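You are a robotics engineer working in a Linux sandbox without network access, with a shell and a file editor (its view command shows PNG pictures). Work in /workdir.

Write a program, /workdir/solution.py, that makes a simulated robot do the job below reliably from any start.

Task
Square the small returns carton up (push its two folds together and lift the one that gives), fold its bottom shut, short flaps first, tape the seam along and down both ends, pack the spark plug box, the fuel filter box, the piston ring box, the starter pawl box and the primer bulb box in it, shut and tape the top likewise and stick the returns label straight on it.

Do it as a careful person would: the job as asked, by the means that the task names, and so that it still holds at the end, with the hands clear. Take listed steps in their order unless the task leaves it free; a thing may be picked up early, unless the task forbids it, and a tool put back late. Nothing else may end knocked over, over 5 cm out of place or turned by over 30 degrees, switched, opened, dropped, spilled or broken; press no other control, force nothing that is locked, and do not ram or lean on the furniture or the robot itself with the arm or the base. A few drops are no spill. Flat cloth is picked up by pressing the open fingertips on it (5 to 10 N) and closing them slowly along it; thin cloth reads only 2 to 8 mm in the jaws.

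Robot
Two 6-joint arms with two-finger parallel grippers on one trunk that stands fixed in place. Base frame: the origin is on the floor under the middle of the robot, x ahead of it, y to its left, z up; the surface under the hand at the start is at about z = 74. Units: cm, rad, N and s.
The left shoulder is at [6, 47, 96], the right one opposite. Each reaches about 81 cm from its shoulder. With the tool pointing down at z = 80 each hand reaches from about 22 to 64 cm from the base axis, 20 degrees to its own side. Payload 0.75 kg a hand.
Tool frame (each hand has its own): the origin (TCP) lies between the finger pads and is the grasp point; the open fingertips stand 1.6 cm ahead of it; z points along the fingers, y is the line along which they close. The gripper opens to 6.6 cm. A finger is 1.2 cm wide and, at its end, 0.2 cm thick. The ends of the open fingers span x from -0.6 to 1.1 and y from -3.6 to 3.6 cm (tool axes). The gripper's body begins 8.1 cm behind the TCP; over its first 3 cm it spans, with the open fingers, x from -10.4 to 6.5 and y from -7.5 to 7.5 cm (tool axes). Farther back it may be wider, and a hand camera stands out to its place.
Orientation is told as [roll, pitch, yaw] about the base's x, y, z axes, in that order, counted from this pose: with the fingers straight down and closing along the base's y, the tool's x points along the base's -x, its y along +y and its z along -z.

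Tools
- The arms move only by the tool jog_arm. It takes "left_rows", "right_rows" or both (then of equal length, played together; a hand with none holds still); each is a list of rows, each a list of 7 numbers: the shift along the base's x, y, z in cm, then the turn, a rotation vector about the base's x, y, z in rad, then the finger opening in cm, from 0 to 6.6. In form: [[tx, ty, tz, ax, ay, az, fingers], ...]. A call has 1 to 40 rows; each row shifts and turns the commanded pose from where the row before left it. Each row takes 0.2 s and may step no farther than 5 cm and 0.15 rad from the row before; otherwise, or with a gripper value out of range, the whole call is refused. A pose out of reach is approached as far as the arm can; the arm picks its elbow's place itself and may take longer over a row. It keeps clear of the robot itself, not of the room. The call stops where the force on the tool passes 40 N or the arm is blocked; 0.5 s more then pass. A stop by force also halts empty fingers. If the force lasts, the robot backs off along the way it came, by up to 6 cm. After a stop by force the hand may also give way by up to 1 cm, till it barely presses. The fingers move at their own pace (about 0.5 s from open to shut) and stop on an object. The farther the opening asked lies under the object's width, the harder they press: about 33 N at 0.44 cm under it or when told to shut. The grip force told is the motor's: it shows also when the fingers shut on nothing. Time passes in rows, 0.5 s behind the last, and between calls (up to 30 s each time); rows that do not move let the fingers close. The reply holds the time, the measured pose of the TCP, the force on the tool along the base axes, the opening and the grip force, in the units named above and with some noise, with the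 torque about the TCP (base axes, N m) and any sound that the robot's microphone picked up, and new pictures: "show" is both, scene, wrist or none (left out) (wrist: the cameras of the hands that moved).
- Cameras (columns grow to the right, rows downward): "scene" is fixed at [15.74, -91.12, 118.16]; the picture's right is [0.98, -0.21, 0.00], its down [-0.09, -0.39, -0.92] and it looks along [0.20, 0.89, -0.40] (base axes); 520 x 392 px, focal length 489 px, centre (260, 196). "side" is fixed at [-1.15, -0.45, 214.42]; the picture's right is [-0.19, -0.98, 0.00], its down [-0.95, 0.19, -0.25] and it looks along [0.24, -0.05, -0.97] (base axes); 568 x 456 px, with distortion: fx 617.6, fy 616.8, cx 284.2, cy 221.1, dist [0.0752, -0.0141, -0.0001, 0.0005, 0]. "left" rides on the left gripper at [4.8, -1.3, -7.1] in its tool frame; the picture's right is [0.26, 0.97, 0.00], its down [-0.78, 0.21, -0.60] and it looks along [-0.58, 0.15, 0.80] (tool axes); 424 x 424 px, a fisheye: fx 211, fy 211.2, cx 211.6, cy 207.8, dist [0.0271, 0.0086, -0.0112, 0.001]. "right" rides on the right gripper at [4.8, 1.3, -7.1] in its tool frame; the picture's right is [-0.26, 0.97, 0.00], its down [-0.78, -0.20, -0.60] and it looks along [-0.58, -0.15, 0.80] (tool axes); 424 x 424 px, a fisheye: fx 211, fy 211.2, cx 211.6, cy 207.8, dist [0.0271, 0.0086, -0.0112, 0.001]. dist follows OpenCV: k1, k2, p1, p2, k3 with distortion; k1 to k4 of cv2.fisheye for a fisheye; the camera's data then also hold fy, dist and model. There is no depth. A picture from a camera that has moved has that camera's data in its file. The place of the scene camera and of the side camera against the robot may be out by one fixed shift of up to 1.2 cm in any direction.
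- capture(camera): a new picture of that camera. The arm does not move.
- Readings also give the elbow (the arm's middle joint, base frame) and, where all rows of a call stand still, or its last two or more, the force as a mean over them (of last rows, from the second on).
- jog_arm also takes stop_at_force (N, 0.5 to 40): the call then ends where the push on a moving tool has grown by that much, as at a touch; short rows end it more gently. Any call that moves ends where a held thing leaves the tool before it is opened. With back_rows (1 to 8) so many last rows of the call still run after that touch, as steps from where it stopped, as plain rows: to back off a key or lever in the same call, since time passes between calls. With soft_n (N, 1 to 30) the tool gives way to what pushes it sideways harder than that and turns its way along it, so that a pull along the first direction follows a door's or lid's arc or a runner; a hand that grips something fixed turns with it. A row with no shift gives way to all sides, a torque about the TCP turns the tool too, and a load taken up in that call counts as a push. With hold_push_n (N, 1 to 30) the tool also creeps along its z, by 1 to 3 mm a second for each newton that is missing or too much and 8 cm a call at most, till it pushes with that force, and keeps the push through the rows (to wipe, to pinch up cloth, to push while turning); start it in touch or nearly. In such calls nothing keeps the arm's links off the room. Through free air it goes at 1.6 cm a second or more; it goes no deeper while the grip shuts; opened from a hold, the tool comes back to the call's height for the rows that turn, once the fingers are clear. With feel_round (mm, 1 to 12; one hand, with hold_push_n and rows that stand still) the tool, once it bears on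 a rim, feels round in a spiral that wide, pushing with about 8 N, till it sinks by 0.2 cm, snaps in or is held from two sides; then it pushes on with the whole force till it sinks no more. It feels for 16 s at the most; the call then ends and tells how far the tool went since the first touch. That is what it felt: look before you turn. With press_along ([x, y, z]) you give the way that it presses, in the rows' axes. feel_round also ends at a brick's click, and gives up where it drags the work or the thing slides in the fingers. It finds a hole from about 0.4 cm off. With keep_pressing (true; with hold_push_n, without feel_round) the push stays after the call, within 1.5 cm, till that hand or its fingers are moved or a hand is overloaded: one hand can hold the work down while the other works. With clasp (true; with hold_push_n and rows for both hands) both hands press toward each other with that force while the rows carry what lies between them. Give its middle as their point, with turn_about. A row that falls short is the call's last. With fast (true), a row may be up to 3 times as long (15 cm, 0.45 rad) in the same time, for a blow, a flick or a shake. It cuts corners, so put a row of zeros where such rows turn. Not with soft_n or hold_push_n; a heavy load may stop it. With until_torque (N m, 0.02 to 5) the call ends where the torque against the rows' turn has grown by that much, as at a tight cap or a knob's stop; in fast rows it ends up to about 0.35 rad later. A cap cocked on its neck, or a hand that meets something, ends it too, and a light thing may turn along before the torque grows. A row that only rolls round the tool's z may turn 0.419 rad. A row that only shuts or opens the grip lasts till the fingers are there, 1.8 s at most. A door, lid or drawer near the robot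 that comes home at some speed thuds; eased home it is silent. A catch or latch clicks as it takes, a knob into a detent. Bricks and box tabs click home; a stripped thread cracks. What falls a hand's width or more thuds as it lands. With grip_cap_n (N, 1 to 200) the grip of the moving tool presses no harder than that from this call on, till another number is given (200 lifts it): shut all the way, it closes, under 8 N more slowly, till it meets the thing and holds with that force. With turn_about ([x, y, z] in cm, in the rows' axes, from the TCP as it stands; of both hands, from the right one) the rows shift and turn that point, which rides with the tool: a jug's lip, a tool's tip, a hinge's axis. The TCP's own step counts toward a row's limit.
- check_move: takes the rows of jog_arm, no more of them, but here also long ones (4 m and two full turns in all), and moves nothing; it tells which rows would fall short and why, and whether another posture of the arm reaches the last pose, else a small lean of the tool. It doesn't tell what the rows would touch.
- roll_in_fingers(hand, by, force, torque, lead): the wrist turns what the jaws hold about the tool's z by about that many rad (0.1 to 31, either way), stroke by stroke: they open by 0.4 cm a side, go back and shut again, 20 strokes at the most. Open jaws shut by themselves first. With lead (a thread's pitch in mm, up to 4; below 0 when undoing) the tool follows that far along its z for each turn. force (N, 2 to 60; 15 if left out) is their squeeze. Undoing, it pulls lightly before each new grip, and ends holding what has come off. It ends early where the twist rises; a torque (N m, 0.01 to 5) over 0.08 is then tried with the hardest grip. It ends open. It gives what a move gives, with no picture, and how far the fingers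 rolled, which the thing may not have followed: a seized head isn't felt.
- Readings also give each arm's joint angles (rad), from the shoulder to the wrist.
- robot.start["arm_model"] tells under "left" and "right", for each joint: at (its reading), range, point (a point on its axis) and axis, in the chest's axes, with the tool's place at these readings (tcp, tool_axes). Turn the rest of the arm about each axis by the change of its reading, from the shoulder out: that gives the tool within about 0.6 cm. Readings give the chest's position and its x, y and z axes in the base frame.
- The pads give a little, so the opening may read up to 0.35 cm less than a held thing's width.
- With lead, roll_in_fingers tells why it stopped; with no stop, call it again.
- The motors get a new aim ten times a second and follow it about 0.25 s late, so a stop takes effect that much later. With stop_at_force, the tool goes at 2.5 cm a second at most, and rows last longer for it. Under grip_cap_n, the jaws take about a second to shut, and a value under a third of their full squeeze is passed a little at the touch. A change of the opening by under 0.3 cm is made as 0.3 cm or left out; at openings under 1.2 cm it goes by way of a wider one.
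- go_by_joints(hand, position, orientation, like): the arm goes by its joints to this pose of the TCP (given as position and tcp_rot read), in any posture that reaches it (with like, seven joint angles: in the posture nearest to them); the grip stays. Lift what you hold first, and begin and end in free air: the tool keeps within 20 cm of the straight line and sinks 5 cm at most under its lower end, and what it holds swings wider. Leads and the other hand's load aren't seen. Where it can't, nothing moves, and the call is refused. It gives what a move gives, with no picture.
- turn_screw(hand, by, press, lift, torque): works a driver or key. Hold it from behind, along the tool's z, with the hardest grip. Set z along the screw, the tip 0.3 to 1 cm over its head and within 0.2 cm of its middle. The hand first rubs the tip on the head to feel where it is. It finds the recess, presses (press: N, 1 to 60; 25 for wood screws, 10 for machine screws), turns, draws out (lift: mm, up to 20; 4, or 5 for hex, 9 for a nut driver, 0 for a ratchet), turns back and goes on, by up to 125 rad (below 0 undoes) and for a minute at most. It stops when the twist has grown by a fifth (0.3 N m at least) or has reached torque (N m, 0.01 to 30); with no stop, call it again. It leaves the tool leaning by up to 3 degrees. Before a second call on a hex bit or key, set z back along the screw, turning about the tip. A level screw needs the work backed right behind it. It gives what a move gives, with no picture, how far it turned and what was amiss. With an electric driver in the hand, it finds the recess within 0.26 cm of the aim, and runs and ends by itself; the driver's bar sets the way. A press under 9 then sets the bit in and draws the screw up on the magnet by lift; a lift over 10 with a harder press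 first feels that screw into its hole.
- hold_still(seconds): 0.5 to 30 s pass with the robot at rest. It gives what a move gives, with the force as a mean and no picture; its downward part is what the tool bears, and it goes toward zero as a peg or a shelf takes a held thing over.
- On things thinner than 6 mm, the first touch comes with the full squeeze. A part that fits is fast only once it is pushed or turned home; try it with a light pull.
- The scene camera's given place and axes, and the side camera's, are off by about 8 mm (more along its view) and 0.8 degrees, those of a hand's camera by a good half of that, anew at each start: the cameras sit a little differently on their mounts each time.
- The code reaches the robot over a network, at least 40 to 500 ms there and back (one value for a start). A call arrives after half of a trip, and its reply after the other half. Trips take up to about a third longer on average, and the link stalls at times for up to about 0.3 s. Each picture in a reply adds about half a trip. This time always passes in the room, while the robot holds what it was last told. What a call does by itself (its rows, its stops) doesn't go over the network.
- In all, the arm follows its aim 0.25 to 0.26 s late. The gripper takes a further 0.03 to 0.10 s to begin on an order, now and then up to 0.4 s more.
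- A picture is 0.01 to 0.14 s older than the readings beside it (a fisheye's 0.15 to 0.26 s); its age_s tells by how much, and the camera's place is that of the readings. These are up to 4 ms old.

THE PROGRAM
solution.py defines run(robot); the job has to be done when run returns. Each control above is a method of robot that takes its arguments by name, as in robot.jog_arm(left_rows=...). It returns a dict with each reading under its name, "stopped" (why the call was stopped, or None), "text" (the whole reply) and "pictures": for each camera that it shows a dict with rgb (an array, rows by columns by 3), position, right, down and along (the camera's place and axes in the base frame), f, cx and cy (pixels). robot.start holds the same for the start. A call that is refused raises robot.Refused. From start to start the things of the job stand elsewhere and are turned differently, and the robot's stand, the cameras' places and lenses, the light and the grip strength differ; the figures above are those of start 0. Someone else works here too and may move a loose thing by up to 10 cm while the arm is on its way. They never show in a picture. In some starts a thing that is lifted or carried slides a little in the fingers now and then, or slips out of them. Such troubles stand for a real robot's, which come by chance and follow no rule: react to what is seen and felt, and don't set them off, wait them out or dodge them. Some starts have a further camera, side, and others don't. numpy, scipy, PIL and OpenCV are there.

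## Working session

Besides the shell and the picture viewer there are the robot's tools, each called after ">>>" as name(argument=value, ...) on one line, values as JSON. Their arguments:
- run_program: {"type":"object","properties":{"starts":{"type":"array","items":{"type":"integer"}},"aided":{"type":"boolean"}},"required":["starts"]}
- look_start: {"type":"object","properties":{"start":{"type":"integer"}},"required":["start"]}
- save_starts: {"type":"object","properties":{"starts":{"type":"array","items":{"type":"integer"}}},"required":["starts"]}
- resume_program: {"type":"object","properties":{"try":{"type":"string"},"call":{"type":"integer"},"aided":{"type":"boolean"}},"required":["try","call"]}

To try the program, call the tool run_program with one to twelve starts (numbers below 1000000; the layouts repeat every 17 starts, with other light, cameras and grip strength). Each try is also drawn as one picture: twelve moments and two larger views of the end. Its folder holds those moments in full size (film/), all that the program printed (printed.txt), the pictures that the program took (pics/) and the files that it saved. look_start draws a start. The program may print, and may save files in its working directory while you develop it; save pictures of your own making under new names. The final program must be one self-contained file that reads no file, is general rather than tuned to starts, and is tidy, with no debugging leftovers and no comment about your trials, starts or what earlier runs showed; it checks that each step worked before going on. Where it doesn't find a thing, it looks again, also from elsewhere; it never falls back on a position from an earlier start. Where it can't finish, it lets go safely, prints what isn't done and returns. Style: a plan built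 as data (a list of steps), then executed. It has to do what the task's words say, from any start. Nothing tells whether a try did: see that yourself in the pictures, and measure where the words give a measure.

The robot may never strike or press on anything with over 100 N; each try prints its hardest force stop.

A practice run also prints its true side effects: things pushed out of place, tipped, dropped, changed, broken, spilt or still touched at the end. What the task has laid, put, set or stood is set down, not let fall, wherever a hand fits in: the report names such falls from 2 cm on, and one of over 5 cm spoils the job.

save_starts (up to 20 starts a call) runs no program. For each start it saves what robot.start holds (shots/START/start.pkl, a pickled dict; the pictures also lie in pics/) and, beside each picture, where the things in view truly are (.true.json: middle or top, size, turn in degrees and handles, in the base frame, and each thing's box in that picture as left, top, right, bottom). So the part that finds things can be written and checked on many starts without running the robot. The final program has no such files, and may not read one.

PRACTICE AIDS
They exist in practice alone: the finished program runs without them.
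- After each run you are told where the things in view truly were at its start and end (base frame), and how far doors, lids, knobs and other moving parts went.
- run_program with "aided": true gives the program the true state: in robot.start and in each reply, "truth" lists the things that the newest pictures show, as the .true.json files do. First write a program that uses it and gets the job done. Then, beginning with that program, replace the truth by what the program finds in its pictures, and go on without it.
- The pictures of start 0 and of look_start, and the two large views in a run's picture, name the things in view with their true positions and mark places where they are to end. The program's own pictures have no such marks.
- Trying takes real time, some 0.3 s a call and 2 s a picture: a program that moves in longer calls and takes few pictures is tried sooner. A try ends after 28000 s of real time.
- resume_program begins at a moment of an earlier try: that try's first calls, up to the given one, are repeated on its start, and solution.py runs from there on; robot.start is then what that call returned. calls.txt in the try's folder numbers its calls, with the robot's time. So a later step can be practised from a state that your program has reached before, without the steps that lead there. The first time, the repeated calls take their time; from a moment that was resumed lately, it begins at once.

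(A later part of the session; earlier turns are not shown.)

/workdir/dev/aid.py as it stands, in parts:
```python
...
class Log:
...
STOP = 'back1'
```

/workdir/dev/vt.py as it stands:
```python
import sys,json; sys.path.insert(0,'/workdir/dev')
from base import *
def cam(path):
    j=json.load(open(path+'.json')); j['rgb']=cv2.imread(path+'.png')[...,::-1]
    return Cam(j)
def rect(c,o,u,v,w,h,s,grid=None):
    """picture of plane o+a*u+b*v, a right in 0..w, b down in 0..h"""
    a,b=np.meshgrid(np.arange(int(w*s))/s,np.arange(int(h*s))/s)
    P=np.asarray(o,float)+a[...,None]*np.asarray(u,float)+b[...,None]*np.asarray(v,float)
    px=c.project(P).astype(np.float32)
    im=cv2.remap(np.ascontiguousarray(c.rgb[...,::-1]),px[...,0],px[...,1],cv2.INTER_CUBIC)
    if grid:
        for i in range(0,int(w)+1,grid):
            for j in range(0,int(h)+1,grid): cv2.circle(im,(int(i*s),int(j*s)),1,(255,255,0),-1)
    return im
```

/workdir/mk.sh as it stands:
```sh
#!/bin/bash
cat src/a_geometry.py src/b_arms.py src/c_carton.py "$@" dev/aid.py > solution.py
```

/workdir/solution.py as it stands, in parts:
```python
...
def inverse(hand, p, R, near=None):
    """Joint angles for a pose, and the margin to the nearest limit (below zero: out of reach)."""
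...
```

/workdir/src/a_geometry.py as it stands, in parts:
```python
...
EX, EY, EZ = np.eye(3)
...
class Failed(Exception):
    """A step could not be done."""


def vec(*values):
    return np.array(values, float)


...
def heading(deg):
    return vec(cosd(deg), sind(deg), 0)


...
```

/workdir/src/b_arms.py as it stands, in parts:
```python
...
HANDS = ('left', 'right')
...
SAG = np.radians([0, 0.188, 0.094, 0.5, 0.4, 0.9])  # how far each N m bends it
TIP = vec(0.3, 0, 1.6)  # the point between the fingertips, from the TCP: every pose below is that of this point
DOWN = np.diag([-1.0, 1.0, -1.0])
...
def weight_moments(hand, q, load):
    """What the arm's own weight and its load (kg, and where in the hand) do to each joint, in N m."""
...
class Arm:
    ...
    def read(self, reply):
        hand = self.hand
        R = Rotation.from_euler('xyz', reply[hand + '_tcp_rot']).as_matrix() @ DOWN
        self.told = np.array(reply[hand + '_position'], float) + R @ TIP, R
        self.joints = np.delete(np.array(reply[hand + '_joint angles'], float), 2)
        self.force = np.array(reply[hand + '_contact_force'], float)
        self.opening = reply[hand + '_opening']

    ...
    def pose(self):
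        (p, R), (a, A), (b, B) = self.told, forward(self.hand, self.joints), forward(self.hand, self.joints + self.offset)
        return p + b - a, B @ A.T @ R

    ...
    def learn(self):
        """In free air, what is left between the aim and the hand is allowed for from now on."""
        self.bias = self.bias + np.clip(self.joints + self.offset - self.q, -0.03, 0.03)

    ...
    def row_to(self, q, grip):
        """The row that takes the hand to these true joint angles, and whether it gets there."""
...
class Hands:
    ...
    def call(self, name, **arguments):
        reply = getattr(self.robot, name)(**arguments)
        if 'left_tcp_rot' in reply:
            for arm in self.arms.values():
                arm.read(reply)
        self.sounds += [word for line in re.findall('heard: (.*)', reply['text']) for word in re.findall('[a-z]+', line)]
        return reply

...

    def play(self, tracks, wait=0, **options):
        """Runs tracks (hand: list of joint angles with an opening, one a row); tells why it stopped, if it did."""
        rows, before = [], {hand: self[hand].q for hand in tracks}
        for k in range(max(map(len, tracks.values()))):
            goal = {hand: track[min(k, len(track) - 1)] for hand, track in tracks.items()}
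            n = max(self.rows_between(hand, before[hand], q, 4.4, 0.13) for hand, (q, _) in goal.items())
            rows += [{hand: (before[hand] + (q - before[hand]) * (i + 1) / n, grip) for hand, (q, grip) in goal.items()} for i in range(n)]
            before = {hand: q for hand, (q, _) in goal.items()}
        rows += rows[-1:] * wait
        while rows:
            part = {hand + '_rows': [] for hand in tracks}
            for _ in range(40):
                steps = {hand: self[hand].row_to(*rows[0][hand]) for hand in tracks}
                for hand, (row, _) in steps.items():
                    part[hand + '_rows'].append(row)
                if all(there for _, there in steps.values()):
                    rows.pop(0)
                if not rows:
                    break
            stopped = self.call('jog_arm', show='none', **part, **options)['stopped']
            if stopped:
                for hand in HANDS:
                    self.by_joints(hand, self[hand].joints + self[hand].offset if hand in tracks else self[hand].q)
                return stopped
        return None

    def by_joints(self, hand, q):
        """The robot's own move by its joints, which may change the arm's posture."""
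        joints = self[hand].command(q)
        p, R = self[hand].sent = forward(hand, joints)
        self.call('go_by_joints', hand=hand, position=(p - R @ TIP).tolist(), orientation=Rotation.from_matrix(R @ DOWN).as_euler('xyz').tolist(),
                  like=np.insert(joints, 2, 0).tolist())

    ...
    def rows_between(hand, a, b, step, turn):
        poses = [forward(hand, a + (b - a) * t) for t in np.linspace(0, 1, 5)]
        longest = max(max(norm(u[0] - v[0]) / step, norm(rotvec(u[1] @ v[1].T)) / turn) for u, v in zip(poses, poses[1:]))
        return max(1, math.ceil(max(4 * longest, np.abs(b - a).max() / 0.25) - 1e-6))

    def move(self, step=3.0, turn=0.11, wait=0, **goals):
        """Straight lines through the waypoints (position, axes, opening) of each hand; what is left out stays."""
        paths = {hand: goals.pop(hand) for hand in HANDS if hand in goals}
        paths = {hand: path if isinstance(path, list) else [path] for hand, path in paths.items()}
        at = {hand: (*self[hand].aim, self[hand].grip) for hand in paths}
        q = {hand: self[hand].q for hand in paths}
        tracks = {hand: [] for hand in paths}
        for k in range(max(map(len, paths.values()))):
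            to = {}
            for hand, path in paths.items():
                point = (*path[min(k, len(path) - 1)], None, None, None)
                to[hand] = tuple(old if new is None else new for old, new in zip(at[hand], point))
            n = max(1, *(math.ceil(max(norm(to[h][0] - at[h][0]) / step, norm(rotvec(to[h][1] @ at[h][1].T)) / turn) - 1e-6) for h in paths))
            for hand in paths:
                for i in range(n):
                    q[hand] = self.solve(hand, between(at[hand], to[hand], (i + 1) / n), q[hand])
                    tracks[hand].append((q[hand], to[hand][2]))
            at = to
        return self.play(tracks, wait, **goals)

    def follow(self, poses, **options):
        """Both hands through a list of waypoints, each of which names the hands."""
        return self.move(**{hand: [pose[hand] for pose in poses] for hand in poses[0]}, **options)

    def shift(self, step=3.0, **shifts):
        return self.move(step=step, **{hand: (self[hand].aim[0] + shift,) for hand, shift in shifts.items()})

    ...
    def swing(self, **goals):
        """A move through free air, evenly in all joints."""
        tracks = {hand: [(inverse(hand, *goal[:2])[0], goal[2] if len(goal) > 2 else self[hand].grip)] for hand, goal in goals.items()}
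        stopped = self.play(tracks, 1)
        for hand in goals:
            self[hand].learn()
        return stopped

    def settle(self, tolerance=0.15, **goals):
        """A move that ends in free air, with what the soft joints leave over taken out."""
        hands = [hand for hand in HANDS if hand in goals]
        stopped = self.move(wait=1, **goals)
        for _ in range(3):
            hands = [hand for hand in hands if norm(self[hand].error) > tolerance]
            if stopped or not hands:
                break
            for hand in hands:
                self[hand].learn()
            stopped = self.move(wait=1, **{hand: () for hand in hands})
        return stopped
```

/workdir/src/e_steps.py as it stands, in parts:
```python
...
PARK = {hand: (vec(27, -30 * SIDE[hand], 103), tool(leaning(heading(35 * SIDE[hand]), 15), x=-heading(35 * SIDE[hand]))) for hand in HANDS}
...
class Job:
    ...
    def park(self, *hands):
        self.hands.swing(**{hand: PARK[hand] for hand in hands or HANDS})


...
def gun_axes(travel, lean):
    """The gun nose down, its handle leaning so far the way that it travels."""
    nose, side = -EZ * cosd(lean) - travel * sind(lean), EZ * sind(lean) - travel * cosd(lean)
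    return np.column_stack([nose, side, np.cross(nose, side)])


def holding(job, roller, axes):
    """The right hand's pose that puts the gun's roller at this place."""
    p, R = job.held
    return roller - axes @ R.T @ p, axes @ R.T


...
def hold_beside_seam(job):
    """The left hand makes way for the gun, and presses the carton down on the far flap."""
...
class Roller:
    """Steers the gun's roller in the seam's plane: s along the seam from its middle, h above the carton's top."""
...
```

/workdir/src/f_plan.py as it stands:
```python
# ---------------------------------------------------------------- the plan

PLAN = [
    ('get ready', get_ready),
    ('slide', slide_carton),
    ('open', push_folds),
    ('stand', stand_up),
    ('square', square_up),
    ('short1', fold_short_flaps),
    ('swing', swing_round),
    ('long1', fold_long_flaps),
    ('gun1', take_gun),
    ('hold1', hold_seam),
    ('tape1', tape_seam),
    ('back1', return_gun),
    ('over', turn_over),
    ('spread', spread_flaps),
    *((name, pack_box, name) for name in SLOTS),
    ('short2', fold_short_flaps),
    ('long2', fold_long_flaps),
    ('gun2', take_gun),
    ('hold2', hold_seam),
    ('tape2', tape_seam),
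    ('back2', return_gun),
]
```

```bash
cd /workdir && cat > dev/x2.py <<'E'
def lift_test(job):
    H = job.hands
    H.shift(left=6 * EZ); job.park('left'); H.swing(left=(vec(30, 55, 115), PARK['left'][1]))
    H.move(right=holding(job, vec(40, -12, 103), gun_axes(heading(140), 20)), step=2, turn=0.06)
    for y in (-14, -8, -4, 0, 3, 6):
        G = gun_axes(heading(134), 70)
        H.move(right=holding(job, vec(30, y - 3, 101), G), step=1.5, turn=0.06)
        H.move(right=holding(job, vec(30, y, 96), G), step=1.5, turn=0.06, wait=1)
        print('  moment', weight_moments('right', H['right'].q, H['right'].load), np.round(H['right'].joints, 2).tolist())
        H.move(right=holding(job, vec(30, y, 101), G), step=1.0, turn=0.06)
        H.call('hold_still', seconds=2); print('   later', H['right'].error)
    raise Failed('end')
PLAN = [(n, lift_test) if n == 'tape1' else (n, *r) for n, *r in PLAN]
E
./mk.sh dev/truth_eyes.py src/e_steps.py src/f_plan.py dev/x2.py; python mock.py - | tail -14
```

```text
  moment [ 0.  10.6  5.6  1.3  0.9  0.3] [1.61, 0.5, 1.52, 1.28, -0.9, -2.32]
#96 r[ 18.7  14.5 111.3] e[-0.  0. -0.] r0 lag4.5 F[0 0 0] o0.00  
   later [-0.  0. -0.]
#98 r[ 18.7  14.5 111.3] e[-0.  0. -0.] r0 lag4.5 F[0 0 0] o0.00  
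#99 r[ 18.7  17.5 106.3] e[ 0. -0. -0.] r0 lag2.0 F[0 0 0] o0.00  
  moment [ 0.  11.3  5.8  1.4  0.8  0.3] [1.61, 0.6, 1.35, 1.32, -0.87, -2.4]
#100 r[ 18.7  17.5 111.2] e[-0.  0. -0.] r0 lag4.9 F[0 0 0] o0.00  
   later [-0.  0. -0.]
#102 r[ 18.7  17.5 111.3] e[-0.  0. -0.] r0 lag4.9 F[0 0 0] o0.00  
#103 r[ 18.7  20.5 106.3] e[ 0. -0. -0.] r0 lag2.2 F[0 0 0] o0.00  
  moment [ 0.  12.   5.9  1.4  0.6  0.3] [1.61, 0.71, 1.16, 1.39, -0.84, -2.51]
#104 r[ 18.7  20.5 111.2] e[-0.  0. -0.] r0 lag5.3 F[0 0 0] o0.00  
   later [-0.  0. -0.]
FAILED tape1 end
```

>>> resume_program(try="035_start0", call=102, aided=true)

```text
start 0: the program ran to its end; ended at 310 s after 28 calls; force stops 0; side effects: rt gun is still touched; picture: runs/038_start0/film.png
truly, at the start (base frame, cm): spark plug box middle [31.5, 33.1, 75.3], turned 164.0 degrees; small returns carton inside top [40.7, 3.6, 82.0], turned -96.0 degrees; fuel filter box middle [41.8, 29.2, 75.7], turned -172.0 degrees; piston ring box middle [31.1, -32.0, 75.0], turned -162.0 degrees; starter pawl box middle [32.7, -45.3, 75.2], turned -3.0 degrees; primer bulb box middle [44.4, -26.8, 75.6], turned -94.0 degrees; returns label middle [57.4, 33.2, 81.5], turned -53.0 degrees; small returns carton left bottom flap middle [37.0, 7.5, 75.0], turned to 0.0 degrees (shut 90.0, open 0.0); small returns carton back bottom flap middle [34.8, -10.9, 75.3], turned to 0.0 degrees (shut 90.0, open 0.0); small returns carton left wall middle [45.4, 6.7, 75.0], turned to 2.0 degrees (shut 90.0, open 0.0); small returns carton right bottom flap middle [34.8, -14.4, 74.6], turned to -0.0 degrees (shut 90.0, open 0.0); small returns carton front bottom flap middle [36.2, 4.0, 74.4], turned to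 0.0 degrees (shut 90.0, open 0.0); small returns carton back wall middle [43.6, -11.8, 75.3], turned to 178.0 degrees (shut 90.0, open 0.0); small returns carton right wall middle [43.3, -15.3, 74.6], turned to 2.0 degrees (shut 90.0, open 0.0); small returns carton left top flap middle [53.9, 5.8, 75.0], turned to 0.0 degrees (shut 90.0, open 0.0); label feeder middle [59.5, 34.8, 77.7], turned -53.0 degrees
truly, at the end (base frame, cm): small returns carton middle [31.8, -6.0, 86.8], turned -51.0 degrees; spark plug box middle [31.5, 33.1, 75.3], turned 164.0 degrees; small returns carton inside top [37.8, -1.2, 91.3], turned -51.0 degrees; fuel filter box middle [41.8, 29.2, 75.7], turned -172.0 degrees; piston ring box middle [31.1, -32.0, 75.0], turned -162.0 degrees; starter pawl box middle [32.7, -45.3, 75.2], turned -3.0 degrees; primer bulb box middle [44.4, -26.8, 75.6], turned -94.0 degrees; returns label middle [57.4, 33.2, 81.5], turned -53.0 degrees; red tape gun middle [39.6, 10.6, 122.2], turned -32.0 degrees; small returns carton back bottom flap middle [41.8, 1.3, 94.3], turned to 51.5 degrees (shut 90.0, open 0.0); small returns carton front bottom flap middle [34.1, -4.1, 94.3], turned to 50.6 degrees (shut 90.0, open 0.0); small returns carton left bottom flap middle [33.2, 4.2, 91.3], turned to 92.8 degrees (shut 90.0, open 0.0); small returns carton right bottom flap middle [42.7, -7.1, 91.5], turned to 90.1 degrees (shut 90.0, open 0.0); small returns carton left wall middle [30.9, 7.3, 86.8], turned to 87.4 degrees (shut 90.0, open 0.0); small returns carton back wall middle [44.1, 3.2, 86.8], turned to 92.6 degrees (shut 90.0, open 0.0)
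truly, parts that move: small returns carton left bottom flap turns from 90 (shut) to 0 (open) degrees: 0 at the start, 0 to 92.8 on the way, 92.8 at the end; small returns carton back bottom flap turns from 90 (shut) to 0 (open) degrees: 0 at the start, 0 to 90.3 on the way, 51.5 at the end; small returns carton left wall turns from 90 (shut) to 0 (open) degrees: 2 at the start, 2 to 87.4 on the way, 87.4 at the end; small returns carton right bottom flap turns from 90 (shut) to 0 (open) degrees: -0 at the start, -0 to 90.1 on the way, 90.1 at the end; small returns carton front bottom flap turns from 90 (shut) to 0 (open) degrees: 0 at the start, 0 to 89.7 on the way, 50.6 at the end; small returns carton back wall turns from 90 (shut) to 0 (open) degrees: 178 at the start, 92.6 to 178 on the way, 92.6 at the end; small returns carton right wall turns from 90 (shut) to 0 (open) degrees: 2 at the start, 2 to 87.4 on the way, 87.4 at the end; small returns carton left top flap turns from 90 (shut) to 0 (open) degrees: 0 at the start, 0 to 0 on the way, 0 at the end
2 -2 -3] o6.60  
WARN right [ 38.7  -7.9 124.8] margin 1.25 [ 0.8 -0.2  1.9 -0.1 -0.1 -0.2] [ 0.9 -0.2  1.8  1.  -0.1 -1.3]
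#106 r[ 37.7  -7.4 125.4] e[-1.   0.6  0.6] r4 lag3.3 F[ 1 -2 -6] o2.17  
#107 r[ 37.6  -7.3 125.4] e[19.2 -5.5 13.2] r52 lag24.1 F[ 2 -1 -7] o2.17  right hand out of reach, approached as far as the arm can: row 1 (row 1: the arm can't take that pose from this posture; short by 2.0 cm and 0.052 rad)
#108 r[ 37.8  -5.4 122.8] e[19.4 -6.7 15.5] r52 lag24.7 F[ 1  0 -2] o2.17  
  moment [0.  7.5 5.  1.2 1.2 0.2] [0.93, -0.16, 1.88, 0.41, -0.17, -0.75]
#109 r[ 38.8  -5.7 126.3] e[20.3 -7.  14. ] r53 lag23.6 F[-1  0 -5] o2.17  right hand out of reach, approached as far as the arm can: row 5 (row 5: the arm can't take that pose from this posture; short by 0.7 cm and 0.0 rad)
   later [20.3 -6.9 14.2]
#111 r[ 38.5  -2.8 125.6] e[20.1 -7.  13.3] r52 lag24.0 F[-3 -4 -4] o2.17  
#112 r[ 38.1   0.4 122.3] e[19.6 -6.8 15. ] r52 lag24.3 F[ 1  1 -2] o2.17  
  moment [0.  9.  5.3 1.3 1.1 0.2] [1.02, 0.01, 1.72, 0.78, -0.23, -1.12]
#113 r[ 38.8   0.4 126.2] e[20.4 -6.9 13.9] r53 lag23.3 F[-2 -1 -4] o2.17  
   later [20.4 -6.9 14.2]
#115 r[ 38.3   1.2 125.8] e[19.9 -7.1 13.6] r52 lag24.0 F[-2 -4 -4] o2.17  
#116 r[ 38.2   4.4 122.3] e[19.8 -6.9 15. ] r52 lag24.2 F[ 1  0 -3] o2.17  
  moment [0.  9.9 5.5 1.3 1.  0.2] [1.07, 0.13, 1.57, 0.96, -0.24, -1.3]
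#117 r[ 38.8   4.2 126.3] e[20.4 -7.  14.1] r53 lag23.2 F[ 0 -1 -5] o2.17  
   later [20.4 -7.1 14.3]
#119 r[ 38.3   5.2 125.8] e[19.9 -7.1 13.5] r52 lag23.9 F[ 0 -6 -5] o2.17  
#120 r[ 38.3   8.3 122.2] e[19.9 -6.9 14.9] r52 lag24.2 F[ 0  0 -2] o2.17  
  moment [ 0.  10.9  5.7  1.4  0.8  0.2] [1.11, 0.25, 1.4, 1.19, -0.26, -1.53]
#121 r[ 38.5   8.2 127.3] e[20.1 -7.1 15. ] r53 lag23.2 F[-1 -3 -6] o2.17  
   later [20.1 -7.1 15.1]
#123 r[ 38.5   8.1 127.4] e[20.1 -7.1 15.1] r53 lag23.3 F[-1 -2 -5] o2.17  
#124 r[ 38.4  11.4 122. ] e[20.  -6.9 14.7] r52 lag24.0 F[ 0 -2 -2] o2.17  
  moment [ 0.  11.6  5.8  1.4  0.7  0.2] [1.14, 0.35, 1.25, 1.41, -0.26, -1.74]
#125 r[ 38.3  10.8 128.7] e[19.9 -7.4 16.4] r54 lag23.7 F[-1 -7 -6] o2.17  
   later [19.9 -7.4 16.5]
#127 r[ 38.3  10.9 128.7] e[19.9 -7.4 16.5] r54 lag23.8 F[-1 -4 -6] o2.17  
#128 r[ 38.4  14.4 122. ] e[20.  -6.8 14.7] r52 lag24.0 F[ 0 -2 -2] o2.17  
  moment [ 0.  12.3  6.   1.5  0.5  0.2] [1.17, 0.46, 1.06, 1.62, -0.28, -1.97]
#129 r[ 38.3  14.  128.9] e[19.9 -7.3 16.7] r54 lag23.6 F[-1 -7 -6] o2.17  
   later [19.9 -7.3 16.7]
FAILED tape1 end
```

```bash
cd /workdir && python - <<'E'
s=open('src/b_arms.py').read()
a=s.index('    def play(self'); b=s.index('    def by_joints(self')
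s=s[:a]+'''    def play(self, tracks, wait=0):
        """Runs tracks: for each hand a list of joint angles, each with an opening."""
        rows, before = [], {hand: self[hand].q for hand in tracks}
        for k in range(max(map(len, tracks.values()))):
            goal = {hand: track[min(k, len(track) - 1)] for hand, track in tracks.items()}
            n = max(self.rows_between(hand, before[hand], q, 4.4, 0.13) for hand, (q, _) in goal.items())
            rows += [{hand: (before[hand] + (q - before[hand]) * (i + 1) / n, grip) for hand, (q, grip) in goal.items()} for i in range(n)]
            before = {hand: q for hand, (q, _) in goal.items()}
        rows += rows[-1:] * wait
        while rows:
            straight = lambda row: [hand for hand, (q, _) in row.items() if abs(q[4] - self[hand].offset[4]) < STRAIGHT]
            if straight(rows[0]):
                # With a straight wrist a pose does not tell its joints apart, so that stretch is done by the joints.
                while len(rows) > 1 and straight(rows[0]):
                    rows.pop(0)
                for hand, (q, _) in rows[0].items():
                    self.by_joints(hand, q)
            part = {hand + '_rows': [] for hand in tracks}
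            for _ in range(40):
                steps = {hand: self[hand].row_to(*rows[0][hand]) for hand in tracks}
                for hand, (row, _) in steps.items():
                    part[hand + '_rows'].append(row)
                if all(there for _, there in steps.values()):
                    rows.pop(0)
                if not rows or straight(rows[0]):
                    break
            reply = self.call('jog_arm', show='none', **part)
            astray = [hand for hand in tracks if np.abs(self[hand].joints + self[hand].offset - self[hand].q).max() > 0.5]
            if reply['stopped'] or astray or 'out of reach' in reply['text']:
                for hand in HANDS:
                    self.by_joints(hand, self[hand].joints + self[hand].offset if hand in tracks else self[hand].q)
                raise Stopped(reply['stopped'] or 'the arm fell short')

'''+s[b:]
s=s.replace('''    def move(self, step=3.0, turn=0.11, wait=0, **goals):
        """Straight lines through the waypoints (position, axes, opening) of each hand; what is left out stays."""
        paths = {hand: goals.pop(hand) for hand in HANDS if hand in goals}
''','''    def move(self, step=3.0, turn=0.11, wait=0, **paths):
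        """Straight lines through the waypoints (position, axes, opening) of each hand; what is left out stays."""
''')
s=s.replace("        return self.play(tracks, wait, **goals)\n","        self.play(tracks, wait)\n")
s=s.replace("        return self.move(**{hand: [pose[hand]","        self.move(**{hand: [pose[hand]").replace("        return self.move(step=step","        self.move(step=step")
s=s.replace('''        stopped = self.play(tracks, 1)
        for hand in goals:
            self[hand].learn()
        return stopped
''','''        self.play(tracks, 1)
        for hand in goals:
            self[hand].learn()
''')
s=s.replace("        stopped = self.move(wait=1, **goals)","        self.move(wait=1, **goals)").replace("if stopped or not hands:","if not hands:").replace("            stopped = self.move(wait=1, **{hand: () for hand in hands})\n        return stopped\n","            self.move(wait=1, **{hand: () for hand in hands})\n")
s=s.replace("TIP = vec(0.3","STRAIGHT = 0.13  # rad: a wrist bent by less counts as straight\nTIP = vec(0.3")
open('src/b_arms.py','w').write(s)
s=open('src/a_geometry.py').read()
s=s.replace('''    """A step could not be done."""
''','''    """A step could not be done."""


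class Stopped(Failed):
    """The robot broke a move off."""
''')
open('src/a_geometry.py','w').write(s)
s=open('dev/x2.py').read()
s=s.replace("    H.move(right=holding(job, vec(40, -12, 103), gun_axes(heading(140), 20)), step=2, turn=0.06)\n","    H.move(right=[holding(job, vec(45, -12, 97), gun_axes(heading(134), 0)), holding(job, vec(36, -8, 97), gun_axes(heading(134), 30))], step=2, turn=0.06)\n")
s=s.replace("(-14, -8, -4, 0, 3, 6)","(-4, 0, 3, 5, 7, 9)")
open('dev/x2.py','w').write(s)
E
./mk.sh dev/truth_eyes.py src/e_steps.py src/f_plan.py dev/x2.py; python mock.py - | tail -44 | cut -c1-150
```

```text
#70 r[ 57.7 -31.9  93.2] e[ 0.  0. -0.] r0 lag0.8 F[0 0 0] o0.00  
#71 r[ 57.7 -31.9  93.2] e[ 0. -0. -0.] r0 lag0.8 F[0 0 0] o0.00  
#72 r[ 60.3 -30.8 104.9] e[ 0.  -0.  -0.1] r0 lag3.8 F[0 0 0] o0.00  
#73 r[ 58.3 -25.6 113.8] e[ 0. -0. -0.] r0 lag3.0 F[0 0 0] o0.00  
== gun1 {}
#75 l[ 33.2   2.3 101.2] e[-0. -0.  0.] r0 lag1.1 F[0 0 0] o6.60  
#76 l[33.2  2.3 98.7] e[-0.  0. -0.] r0 lag0.4 F[0 0 0] o6.60  
#77 l[33.2  2.3 90. ] e[ 0.  0. -0.] r0 lag0.4 F[0 0 0] o6.60  
== hold1 {}
#78 l[33.2  2.2 96. ] e[ 0. -0.  0.] r0 lag2.6 F[0 0 0] o6.60  
#79 l[ 27.  30. 103.] e[-0. -0. -0.] r0 lag0.5 F[0 0 0] o6.60  
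#80 l[ 30.  55. 115.] e[ 0. -0. -0.] r0 lag0.4 F[0 0 0] o6.60  
#81 r[ 32.2  -1.3 116.6] e[-0.  0. -0.] r0 lag1.5 F[0 0 0] o0.00  
#82 r[ 18.7   7.5 111.3] e[-0. -0.  0.] r0 lag1.5 F[0 0 0] o0.00  
#83 r[ 18.7  10.5 106.3] e[ 0. -0. -0.] r0 lag1.7 F[0 0 0] o0.00  
  moment [0.  9.7 5.4 1.3 1.  0.3] [1.62, 0.39, 1.71, 1.23, -0.93, -2.23]
#84 r[ 18.7  10.5 111.3] e[-0.  0. -0.] r0 lag3.9 F[0 0 0] o0.00  
   later [-0.  0. -0.]
#86 r[ 18.7  11.5 111.3] e[-0. -0.  0.] r0 lag1.6 F[0 0 0] o0.00  
#87 r[ 18.7  14.5 106.3] e[ 0. -0. -0.] r0 lag1.9 F[0 0 0] o0.00  
  moment [ 0.  10.6  5.6  1.3  0.9  0.3] [1.61, 0.5, 1.52, 1.28, -0.9, -2.32]
#88 r[ 18.7  14.5 111.3] e[-0.  0. -0.] r0 lag4.5 F[0 0 0] o0.00  
   later [-0.  0. -0.]
#90 r[ 18.7  14.5 111.3] e[-0.  0. -0.] r0 lag4.5 F[0 0 0] o0.00  
#91 r[ 18.7  17.5 106.3] e[ 0. -0. -0.] r0 lag2.0 F[0 0 0] o0.00  
  moment [ 0.  11.3  5.8  1.4  0.8  0.3] [1.61, 0.6, 1.35, 1.32, -0.87, -2.4]
#92 r[ 18.7  17.5 111.2] e[-0.  0. -0.] r0 lag4.9 F[0 0 0] o0.00  
   later [-0.  0. -0.]
#94 r[ 18.7  16.5 111.2] e[ 0.   0.  -0.1] r0 lag4.1 F[0 0 0] o0.00  
#95 r[ 18.7  19.5 106.3] e[ 0. -0. -0.] r0 lag2.2 F[0 0 0] o0.00  
  moment [ 0.  11.8  5.9  1.4  0.7  0.3] [1.61, 0.67, 1.22, 1.36, -0.85, -2.47]
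#96 r[ 18.7  19.5 111.2] e[-0.  0. -0.] r0 lag5.2 F[0 0 0] o0.00  
   later [-0.  0. -0.]
#98 r[ 18.7  18.5 111.2] e[ 0.   0.  -0.1] r0 lag4.4 F[0 0 0] o0.00  
#99 r[ 18.7  21.5 106.3] e[ 0. -0. -0.] r0 lag2.3 F[0 0 0] o0.00  
  moment [ 0.  12.3  6.   1.4  0.6  0.3] [1.61, 0.74, 1.08, 1.41, -0.84, -2.55]
#100 r[ 18.7  21.5 111.2] e[-0.  0. -0.] r0 lag5.5 F[0 0 0] o0.00  
   later [-0.  0. -0.]
#102 r[ 18.7  20.5 111.2] e[ 0.   0.  -0.1] r0 lag4.7 F[0 0 0] o0.00  
#103 r[ 18.7  23.5 106.3] e[ 0. -0. -0.] r0 lag2.3 F[0 0 0] o0.00  
  moment [ 0.  12.7  6.1  1.4  0.4  0.3] [1.6, 0.83, 0.92, 1.47, -0.82, -2.65]
#104 r[ 18.7  23.5 111.2] e[-0.  0. -0.] r0 lag5.8 F[0 0 0] o0.00  
   later [-0.  0. -0.]
FAILED tape1 end
```

>>> resume_program(try="035_start0", call=102, aided=true)

```text
start 0: the program ran to its end; ended at 312 s after 28 calls; force stops 0; side effects: rt gun is still touched; picture: runs/039_start0/film.png
truly, at the start (base frame, cm): spark plug box middle [31.5, 33.1, 75.3], turned 164.0 degrees; small returns carton inside top [40.7, 3.6, 82.0], turned -96.0 degrees; fuel filter box middle [41.8, 29.2, 75.7], turned -172.0 degrees; piston ring box middle [31.1, -32.0, 75.0], turned -162.0 degrees; starter pawl box middle [32.7, -45.3, 75.2], turned -3.0 degrees; primer bulb box middle [44.4, -26.8, 75.6], turned -94.0 degrees; returns label middle [57.4, 33.2, 81.5], turned -53.0 degrees; small returns carton left bottom flap middle [37.0, 7.5, 75.0], turned to 0.0 degrees (shut 90.0, open 0.0); small returns carton back bottom flap middle [34.8, -10.9, 75.3], turned to 0.0 degrees (shut 90.0, open 0.0); small returns carton left wall middle [45.4, 6.7, 75.0], turned to 2.0 degrees (shut 90.0, open 0.0); small returns carton right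 bottom flap middle [34.8, -14.4, 74.6], turned to -0.0 degrees (shut 90.0, open 0.0); small returns carton front bottom flap middle [36.2, 4.0, 74.4], turned to 0.0 degrees (shut 90.0, open 0.0); small returns carton back wall middle [43.6, -11.8, 75.3], turned to 178.0 degrees (shut 90.0, open 0.0); small returns carton right wall middle [43.3, -15.3, 74.6], turned to 2.0 degrees (shut 90.0, open 0.0); small returns carton left top flap middle [53.9, 5.8, 75.0], turned to 0.0 degrees (shut 90.0, open 0.0); label feeder middle [59.5, 34.8, 77.7], turned -53.0 degrees
truly, at the end (base frame, cm): small returns carton middle [25.1, 0.6, 86.8], turned -72.0 degrees; spark plug box middle [31.5, 33.1, 75.3], turned 164.0 degrees; small returns carton inside top [32.4, 3.0, 91.3], turned -72.0 degrees; fuel filter box middle [41.8, 29.2, 75.7], turned -172.0 degrees; piston ring box middle [31.1, -32.0, 75.0], turned -162.0 degrees; starter pawl box middle [32.7, -45.3, 75.2], turned -3.0 degrees; primer bulb box middle [44.4, -26.8, 75.6], turned -94.0 degrees; returns label middle [57.4, 33.2, 81.5], turned -53.0 degrees; red tape gun middle [22.1, 17.4, 111.5], turned -48.0 degrees; small returns carton left bottom flap middle [30.0, 9.7, 91.3], turned to 92.8 degrees (shut 90.0, open 0.0); small returns carton left wall middle [29.0, 13.3, 86.8], turned to 87.4 degrees (shut 90.0, open 0.0); small returns carton front bottom flap middle [27.9, 1.5, 94.3], turned to 50.6 degrees (shut 90.0, open 0.0); small returns carton back bottom flap middle [37.0, 3.9, 94.3], turned to 51.6 degrees (shut 90.0, open 0.0); small returns carton left top flap middle [29.0, 13.3, 78.4], turned to 0.0 degrees (shut 90.0, open 0.0); small returns carton right bottom flap middle [34.9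, -4.2, 91.5], turned to 90.1 degrees (shut 90.0, open 0.0); small returns carton back wall middle [39.9, 4.8, 86.8], turned to 92.6 degrees (shut 90.0, open 0.0)
truly, parts that move: small returns carton left bottom flap turns from 90 (shut) to 0 (open) degrees: 0 at the start, 0 to 92.8 on the way, 92.8 at the end; small returns carton back bottom flap turns from 90 (shut) to 0 (open) degrees: 0 at the start, 0 to 90.3 on the way, 51.6 at the end; small returns carton left wall turns from 90 (shut) to 0 (open) degrees: 2 at the start, 2 to 87.4 on the way, 87.4 at the end; small returns carton right bottom flap turns from 90 (shut) to 0 (open) degrees: -0 at the start, -0 to 90.1 on the way, 90.1 at the end; small returns carton front bottom flap turns from 90 (shut) to 0 (open) degrees: 0 at the start, 0 to 89.7 on the way, 50.6 at the end; small returns carton back wall turns from 90 (shut) to 0 (open) degrees: 178 at the start, 92.6 to 178 on the way, 92.6 at the end; small returns carton right wall turns from 90 (shut) to 0 (open) degrees: 2 at the start, 2 to 87.4 on the way, 87.4 at the end; small returns carton left top flap turns from 90 (shut) to 0 (open) degrees: 0 at the start, 0 to 0 on the way, 0 at the end
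resumed after hold1 00260.00_33_3_93_59_-29_115.pkl 00260.00_33_3_93_59_-29_115
#103 l[33.3  3.1 95.8] e[-0.   0.2 -0.3] r0 lag3.0 F[ 0  0 -3] o6.60  
#104 l[ 26.9  29.9 102.8] e[-0.1 -0.1 -0.2] r1 lag0.9 F[ 3 -3  1] o6.60  
#105 l[ 29.7  55.2 115. ] e[-0.3  0.2 -0. ] r1 lag0.9 F[-2 -2 -3] o6.60  
#106 r[ 32.7  -1.5 118.2] e[ 0.2 -0.3  0.3] r1 lag1.5 F[-1 -5 -4] o2.17  
#107 r[ 18.6   7.8 112.5] e[ 0.2 -0.4  0.3] r2 lag1.7 F[ 2 -6 -4] o2.17  
#108 r[ 18.5  11.1 107.7] e[ 0.1 -0.2  0.5] r1 lag1.6 F[ 0 -6 -3] o2.17  
  moment [0.  9.9 5.5 1.3 1.  0.2] [1.63, 0.4, 1.64, 1.28, -0.96, -2.27]
#109 r[ 18.7  11.  112.5] e[ 0.3 -0.2  0.2] r2 lag4.2 F[-1  1 -8] o2.17  
   later [ 0.3 -0.3  0.4]
#111 r[ 18.8  12.1 112.5] e[ 0.4 -0.1  0.3] r2 lag1.8 F[ 0 -6 -4] o2.17  
#112 r[ 18.7  15.  107.8] e[ 0.3 -0.2  0.6] r1 lag1.8 F[ 0 -6 -4] o2.17  
  moment [ 0.  10.9  5.7  1.4  0.8  0.2] [1.62, 0.52, 1.44, 1.33, -0.92, -2.37]
#113 r[ 18.7  15.1 112.5] e[ 0.3 -0.2  0.2] r2 lag4.7 F[ 0  0 -7] o2.17  
   later [ 0.3 -0.2  0.5]
#115 r[ 18.7  15.1 112.8] e[ 0.3 -0.2  0.6] r2 lag4.4 F[ 0  0 -7] o2.17  
#116 r[ 18.8  17.9 107.9] e[ 0.4 -0.3  0.6] r1 lag1.8 F[ 0 -6 -2] o2.17  
  moment [ 0.  11.6  5.8  1.4  0.7  0.2] [1.62, 0.62, 1.26, 1.37, -0.9, -2.45]
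#117 r[ 19.   17.9 112.5] e[ 0.6 -0.4  0.3] r2 lag5.1 F[ 0  1 -7] o2.17  
   later [ 0.5 -0.4  0.5]
#119 r[ 18.8  17.  112.3] e[ 0.3 -0.2  0. ] r1 lag4.5 F[ 0  8 -4] o2.17  
#120 r[ 18.9  19.9 108.1] e[ 0.5 -0.3  0.8] r1 lag1.8 F[ 0 -8 -2] o2.17  
  moment [ 0.  12.   5.9  1.4  0.6  0.2] [1.61, 0.7, 1.13, 1.41, -0.88, -2.52]
#121 r[ 18.9  19.9 112.5] e[ 0.4 -0.3  0.3] r2 lag5.4 F[ 1  0 -7] o2.17  
   later [ 0.5 -0.3  0.6]
#123 r[ 18.7  19.  112.3] e[ 0.3 -0.2  0.1] r2 lag4.8 F[ 0 10 -4] o2.17  
#124 r[ 18.7  22.  108.2] e[ 0.3 -0.2  0.9] r1 lag1.8 F[ 0 -9 -2] o2.17  
  moment [ 0.  12.5  6.   1.5  0.4  0.2] [1.61, 0.78, 0.96, 1.46, -0.87, -2.62]
#125 r[ 18.7  22.1 112.6] e[ 0.3 -0.2  0.4] r2 lag5.6 F[-1  1 -6] o2.17  
   later [ 0.4 -0.2  0.6]
#127 r[ 18.6  21.2 112.3] e[ 0.2 -0.1  0.1] r2 lag5.0 F[ 0 10 -4] o2.17  
#128 r[ 18.7  24.1 108. ] e[ 0.3 -0.1  0.8] r1 lag1.9 F[ -1 -10  -2] o2.17  
  moment [ 0.  13.   6.1  1.5  0.2  0.2] [1.61, 0.89, 0.77, 1.54, -0.85, -2.74]
#129 r[ 18.8  24.  112.9] e[ 0.4 -0.3  0.6] r2 lag2.7 F[ 1 -9 -6] o2.17  
   later [ 0.5 -0.3  0.7]
FAILED tape1 end
```

```bash
cd /workdir && cat > t23.py <<'E'
import solution as S, numpy as np
from solution import *
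np.set_printoptions(precision=2,suppress=True,linewidth=200)
load=(0.45,vec(21.8,3.7,-1.9)*.45)
for name,p,lean,az in (('036#136',vec(17.3,23.9,101),76,132),('036#138 stuck',vec(18.3,23,96.8),76,132),('036#142 then lifted',vec(18.1,22.6,94.5),76,132),('036#150 then lifted',vec(19.5,21.3,98.2),70,132),('037#143',vec(19.4,21.3,98.7),70,132),('037#147 stuck',vec(20.1,21.6,99.4),57,132),('037#155',vec(23.9,17.1,89.8),57,132),('039#124',vec(18.7,22,108.2),70,134)):
    R=gun_axes(heading(az),lean)*vec(1,-1,-1)
    q,m=inverse('right',p,R,vec(1.6,.9,1,1.4,-.9,-2.4)); print(name,q,weight_moments('right',q,load))
E
python t23.py
```

```text
036#136 [ 1.66  0.95  0.88  1.38 -0.95 -2.58] [ 0.   12.95  5.85  1.49  0.53  0.29]
036#138 stuck [ 1.64  0.97  0.99  1.29 -0.96 -2.42] [ 0.   12.82  5.66  1.41  0.78  0.29]
036#142 then lifted [ 1.65  0.99  1.02  1.25 -0.98 -2.36] [ 0.   12.77  5.54  1.38  0.88  0.29]
036#150 then lifted [ 1.62  0.87  1.13  1.25 -0.96 -2.26] [ 0.   12.45  5.62  1.36  0.86  0.27]
037#143 [ 1.62  0.86  1.12  1.25 -0.96 -2.27] [ 0.   12.44  5.64  1.37  0.85  0.27]
037#147 stuck [ 1.61  0.86  1.1   1.26 -0.94 -2.07] [ 0.   12.53  5.74  1.35  0.81  0.22]
037#155 [ 1.54  0.91  1.38  1.   -1.02 -1.68] [ 0.   11.91  4.95  1.04  1.32  0.22]
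039#124 [ 1.63  0.75  1.01  1.41 -0.87 -2.55] [ 0.   12.36  6.04  1.44  0.42  0.27]
```

```bash
cd /workdir && cat > dev/x2.py <<'E'
def lift_test(job):
    H = job.hands; roller = Roller(job)
    def say(): print('  moment', weight_moments('right', H['right'].q, H['right'].load)[1].round(1), np.round(H['right'].joints + H['right'].offset - H['right'].q, 2).tolist(), Log.last['right_elbow'], Log.last['left_elbow'])
    hold_beside_seam(job)
    H.move(right=[roller.pose(-8, 6, -5), roller.pose(4, 6, 5), roller.pose(15, 5, 40)], step=2, turn=0.06)
    for k in range(2):
        for path, step in ((((15, -5, 70),), 1), (((15, -2, 70),), 0.5), (((15, 1, 70),), 0.5), (((14, -5, 70),), 1), (((15.5, -3, 50), (16.5, 4, 35)), 1.5)):
            try: H.move(right=[roller.pose(*p) for p in path], step=step, turn=0.05, wait=1)
            except Stopped as e: print('   STOP', e)
            say()
        H.shift(left=6 * EZ); H.swing(left=(vec(30, 60, 115), PARK['left'][1]))
    raise Failed('end')
PLAN = [(n, lift_test) if n == 'tape1' else (n, *r) for n, *r in PLAN]
E
./mk.sh dev/truth_eyes.py src/e_steps.py src/f_plan.py dev/x2.py
```

```text
(no output)
```

>>> resume_program(try="035_start0", call=102, aided=true)

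```text
start 0: the program ran to its end; ended at 310 s after 26 calls; force stops 0; side effects: rt gun is still touched; picture: runs/040_start0/film.png
truly, at the start (base frame, cm): spark plug box middle [31.5, 33.1, 75.3], turned 164.0 degrees; small returns carton inside top [40.7, 3.6, 82.0], turned -96.0 degrees; fuel filter box middle [41.8, 29.2, 75.7], turned -172.0 degrees; piston ring box middle [31.1, -32.0, 75.0], turned -162.0 degrees; starter pawl box middle [32.7, -45.3, 75.2], turned -3.0 degrees; primer bulb box middle [44.4, -26.8, 75.6], turned -94.0 degrees; returns label middle [57.4, 33.2, 81.5], turned -53.0 degrees; small returns carton left bottom flap middle [37.0, 7.5, 75.0], turned to 0.0 degrees (shut 90.0, open 0.0); small returns carton back bottom flap middle [34.8, -10.9, 75.3], turned to 0.0 degrees (shut 90.0, open 0.0); small returns carton left wall middle [45.4, 6.7, 75.0], turned to 2.0 degrees (shut 90.0, open 0.0); small returns carton right bottom flap middle [34.8, -14.4, 74.6], turned to -0.0 degrees (shut 90.0, open 0.0); small returns carton front bottom flap middle [36.2, 4.0, 74.4], turned to 0.0 degrees (shut 90.0, open 0.0); small returns carton back wall middle [43.6, -11.8, 75.3], turned to 178.0 degrees (shut 90.0, open 0.0); small returns carton right wall middle [43.3, -15.3, 74.6], turned to 2.0 degrees (shut 90.0, open 0.0); small returns carton left top flap middle [53.9, 5.8, 75.0], turned to 0.0 degrees (shut 90.0, open 0.0); label feeder middle [59.5, 34.8, 77.7], turned -53.0 degrees
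truly, at the end (base frame, cm): small returns carton middle [35.8, -1.4, 86.8], turned -88.0 degrees; spark plug box middle [31.5, 33.1, 75.3], turned 164.0 degrees; small returns carton inside top [43.5, -1.2, 91.3], turned -88.0 degrees; fuel filter box middle [41.8, 29.2, 75.7], turned -172.0 degrees; piston ring box middle [31.1, -32.0, 75.0], turned -162.0 degrees; starter pawl box middle [32.7, -45.3, 75.2], turned -3.0 degrees; primer bulb box middle [44.4, -26.8, 75.6], turned -94.0 degrees; returns label middle [57.4, 33.2, 81.5], turned -53.0 degrees; red tape gun middle [21.2, 16.4, 92.2], turned -51.0 degrees; small returns carton left wall middle [43.2, 9.6, 86.8], turned to 87.5 degrees (shut 90.0, open 0.0); small returns carton left bottom flap middle [43.1, 5.8, 91.3], turned to 92.7 degrees (shut 90.0, open 0.0); small returns carton front bottom flap middle [38.9, -1.4, 94.2], turned to 53.3 degrees (shut 90.0, open 0.0); small returns carton left top flap middle [43.2, 9.6, 78.4], turned to 0.0 degrees (shut 90.0, open 0.0); small returns carton front top flap middle [35.9, -1.4, 78.0], turned to 0.8 degrees (shut 90.0, open 0.0); small returns carton back bottom flap middle [48.2, -1.7, 94.3], turned to 51.6 degrees (shut 90.0, open 0.0); small returns carton right bottom flap middle [43.9, -8.9, 91.5], turned to 90.1 degrees (shut 90.0, open 0.0)
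truly, parts that move: small returns carton left bottom flap turns from 90 (shut) to 0 (open) degrees: 0 at the start, 0 to 92.8 on the way, 92.7 at the end; small returns carton back bottom flap turns from 90 (shut) to 0 (open) degrees: 0 at the start, 0 to 90.3 on the way, 51.6 at the end; small returns carton left wall turns from 90 (shut) to 0 (open) degrees: 2 at the start, 2 to 88.5 on the way, 87.5 at the end; small returns carton right bottom flap turns from 90 (shut) to 0 (open) degrees: -0 at the start, -0 to 90.1 on the way, 90.1 at the end; small returns carton front bottom flap turns from 90 (shut) to 0 (open) degrees: 0 at the start, 0 to 90.3 on the way, 53.3 at the end; small returns carton back wall turns from 90 (shut) to 0 (open) degrees: 178 at the start, 91.5 to 178 on the way, 91.5 at the end; small returns carton right wall turns from 90 (shut) to 0 (open) degrees: 2 at the start, 2 to 88.5 on the way, 88.5 at the end; small returns carton left top flap turns from 90 (shut) to 0 (open) degrees: 0 at the start, 0 to 0 on the way, 0 at the end
.29]
#112 r[18.  23.7 95.5] e[ 0.5 -0.1 -2.8] r2 lag8.3 F[  0  19 -10] o2.17  
  moment 13.0 [-0.01, 0.04, -0.01, 0.01, -0.0, 0.01] [4.28, -18.1, 105.92] [27.59, 30.72, 110.29]
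#113 r[18.4 23.1 93.2] e[ -4.1   4.9 -23. ] r33 lag29.8 F[ 0 -7 -3] o2.17 stopped in row 3 (right hand): the arm was blocked; the commanded pose is now the measured one 
#114 l[42.3  0.7 92.8] e[ 0.2 -0.6  2.7] r4 lag1.6 F[-2  1 14] o6.57  
#115 r[18.5 23.1 93.4] e[ 0.1 -0.1  0.2] r1 lag2.6 F[ 1 -8 -3] o2.17  
   STOP stopped in row 3 (right hand): the arm was blocked; the commanded pose is now the measured one
  moment 13.0 [0.0, 0.0, -0.0, 0.0, -0.01, 0.01] [4.51, -18.08, 105.91] [27.59, 30.72, 110.29]
#116 l[42.2  1.4 96.3] e[0.1 0.  0.2] r2 lag2.6 F[-3  2 -2] o6.60  
#117 l[ 30.3  60.  115.3] e[0.3 0.  0.3] r1 lag0.8 F[3 3 3] o6.60  
#118 r[17.3 24.3 98.5] e[ 0.4 -0.2  0.2] r2 lag4.2 F[ 0 -5 -5] o2.17  
  moment 13.2 [-0.0, -0.0, -0.01, 0.01, -0.01, 0.02] [3.89, -18.17, 105.98] [3.69, 45.21, 126.4]
#119 r[17.2 24.4 98.5] e[ 0.3 -0.1 -2.7] r2 lag9.0 F[ -1  11 -11] o2.17  
  moment 13.2 [-0.0, 0.04, 0.0, 0.01, -0.01, 0.02] [3.89, -18.2, 106.1] [3.69, 45.21, 126.4]
#120 r[17.1 24.7 99.5] e[ 0.2  0.2 -4.8] r3 lag11.1 F[ 0  4 -4] o2.17 stopped in row 7 (right hand): the arm was blocked; the commanded pose is now the measured one 
#121 l[ 29.9  59.9 114.9] e[-0.1 -0.1 -0.1] r0 lag0.8 F[2 3 4] o6.60  
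#122 r[17.5 24.6 99.7] e[ 0.3 -0.2  0.2] r2 lag2.5 F[ 1 -6 -4] o2.17  
   STOP stopped in row 7 (right hand): the arm was blocked; the commanded pose is now the measured one
  moment 13.2 [-0.0, 0.0, -0.01, 0.01, -0.01, 0.02] [4.0, -18.22, 106.12] [3.38, 44.9, 126.38]
#123 r[17.9 23.6 95.3] e[ 0.3 -0.2 -3. ] r2 lag8.5 F[ -1  19 -11] o2.17  
  moment 13.0 [-0.0, 0.04, 0.0, 0.01, -0.0, 0.01] [4.21, -18.2, 106.1] [3.38, 44.9, 126.38]
#124 r[18.3 23.1 93.3] e[ -4.2   4.9 -22.9] r33 lag29.7 F[ 1 -8 -4] o2.17 stopped in row 3 (right hand): the arm was blocked; the commanded pose is now the measured one 
#125 l[ 29.8  59.9 114.9] e[-0.2 -0.1 -0.1] r0 lag0.7 F[2 3 3] o6.60  
#126 r[18.4 23.1 93.7] e[ 0.1 -0.   0.4] r1 lag2.4 F[ 0 -9 -3] o2.17  
   STOP stopped in row 3 (right hand): the arm was blocked; the commanded pose is now the measured one
  moment 13.0 [0.0, 0.0, -0.01, 0.0, -0.01, 0.01] [4.38, -18.19, 106.1] [3.29, 44.9, 126.42]
#127 l[ 29.8  59.8 121. ] e[-0.2 -0.2 -0. ] r0 lag0.4 F[-2 -2 -3] o6.60  
#128 l[ 29.9  59.8 115. ] e[-0.1 -0.2 -0. ] r0 lag0.6 F[1 2 4] o6.60  
FAILED tape1 end
```

```bash
cd /workdir && ls runs/021_start0/pics | tail -20; python - <<'E'
import sys; sys.path.insert(0,'dev')
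from vt import *
import glob,json
ims=[]
for n in (0,3,7):
    for f in glob.glob(f'shots/{n}/pics/*.png'):
        if 'side' in f or 'scene' in f:
            c=cam(f[:-4]); T=json.load(open(f[:-4]+'.true.json')); T=T if isinstance(T,list) else T.get('things',T)
            print(f,[t['name'] for t in T if 'gun' in t['name']])
E
python mont.py 35 5 2 '/workdir/shots/0/pics/*side:310,30,420,200' '/workdir/shots/0/pics/*scene:310,200,520,300' '120_scene:330,40,500,200' '161_side:100,200,260,360'
```

```text
179_scene.json
179_scene.png
181_scene.json
181_scene.png
183_scene.json
183_scene.png
184_right.json
184_right.png
192_scene.json
192_scene.png
193_side.json
193_side.png
shots/0/pics/000_scene.png []
shots/0/pics/000_side.png []
shots/3/pics/000_scene.png []
shots/3/pics/000_side.png []
shots/7/pics/000_scene.png []
shots/7/pics/000_side.png []
(1700, 2100, 3)
```

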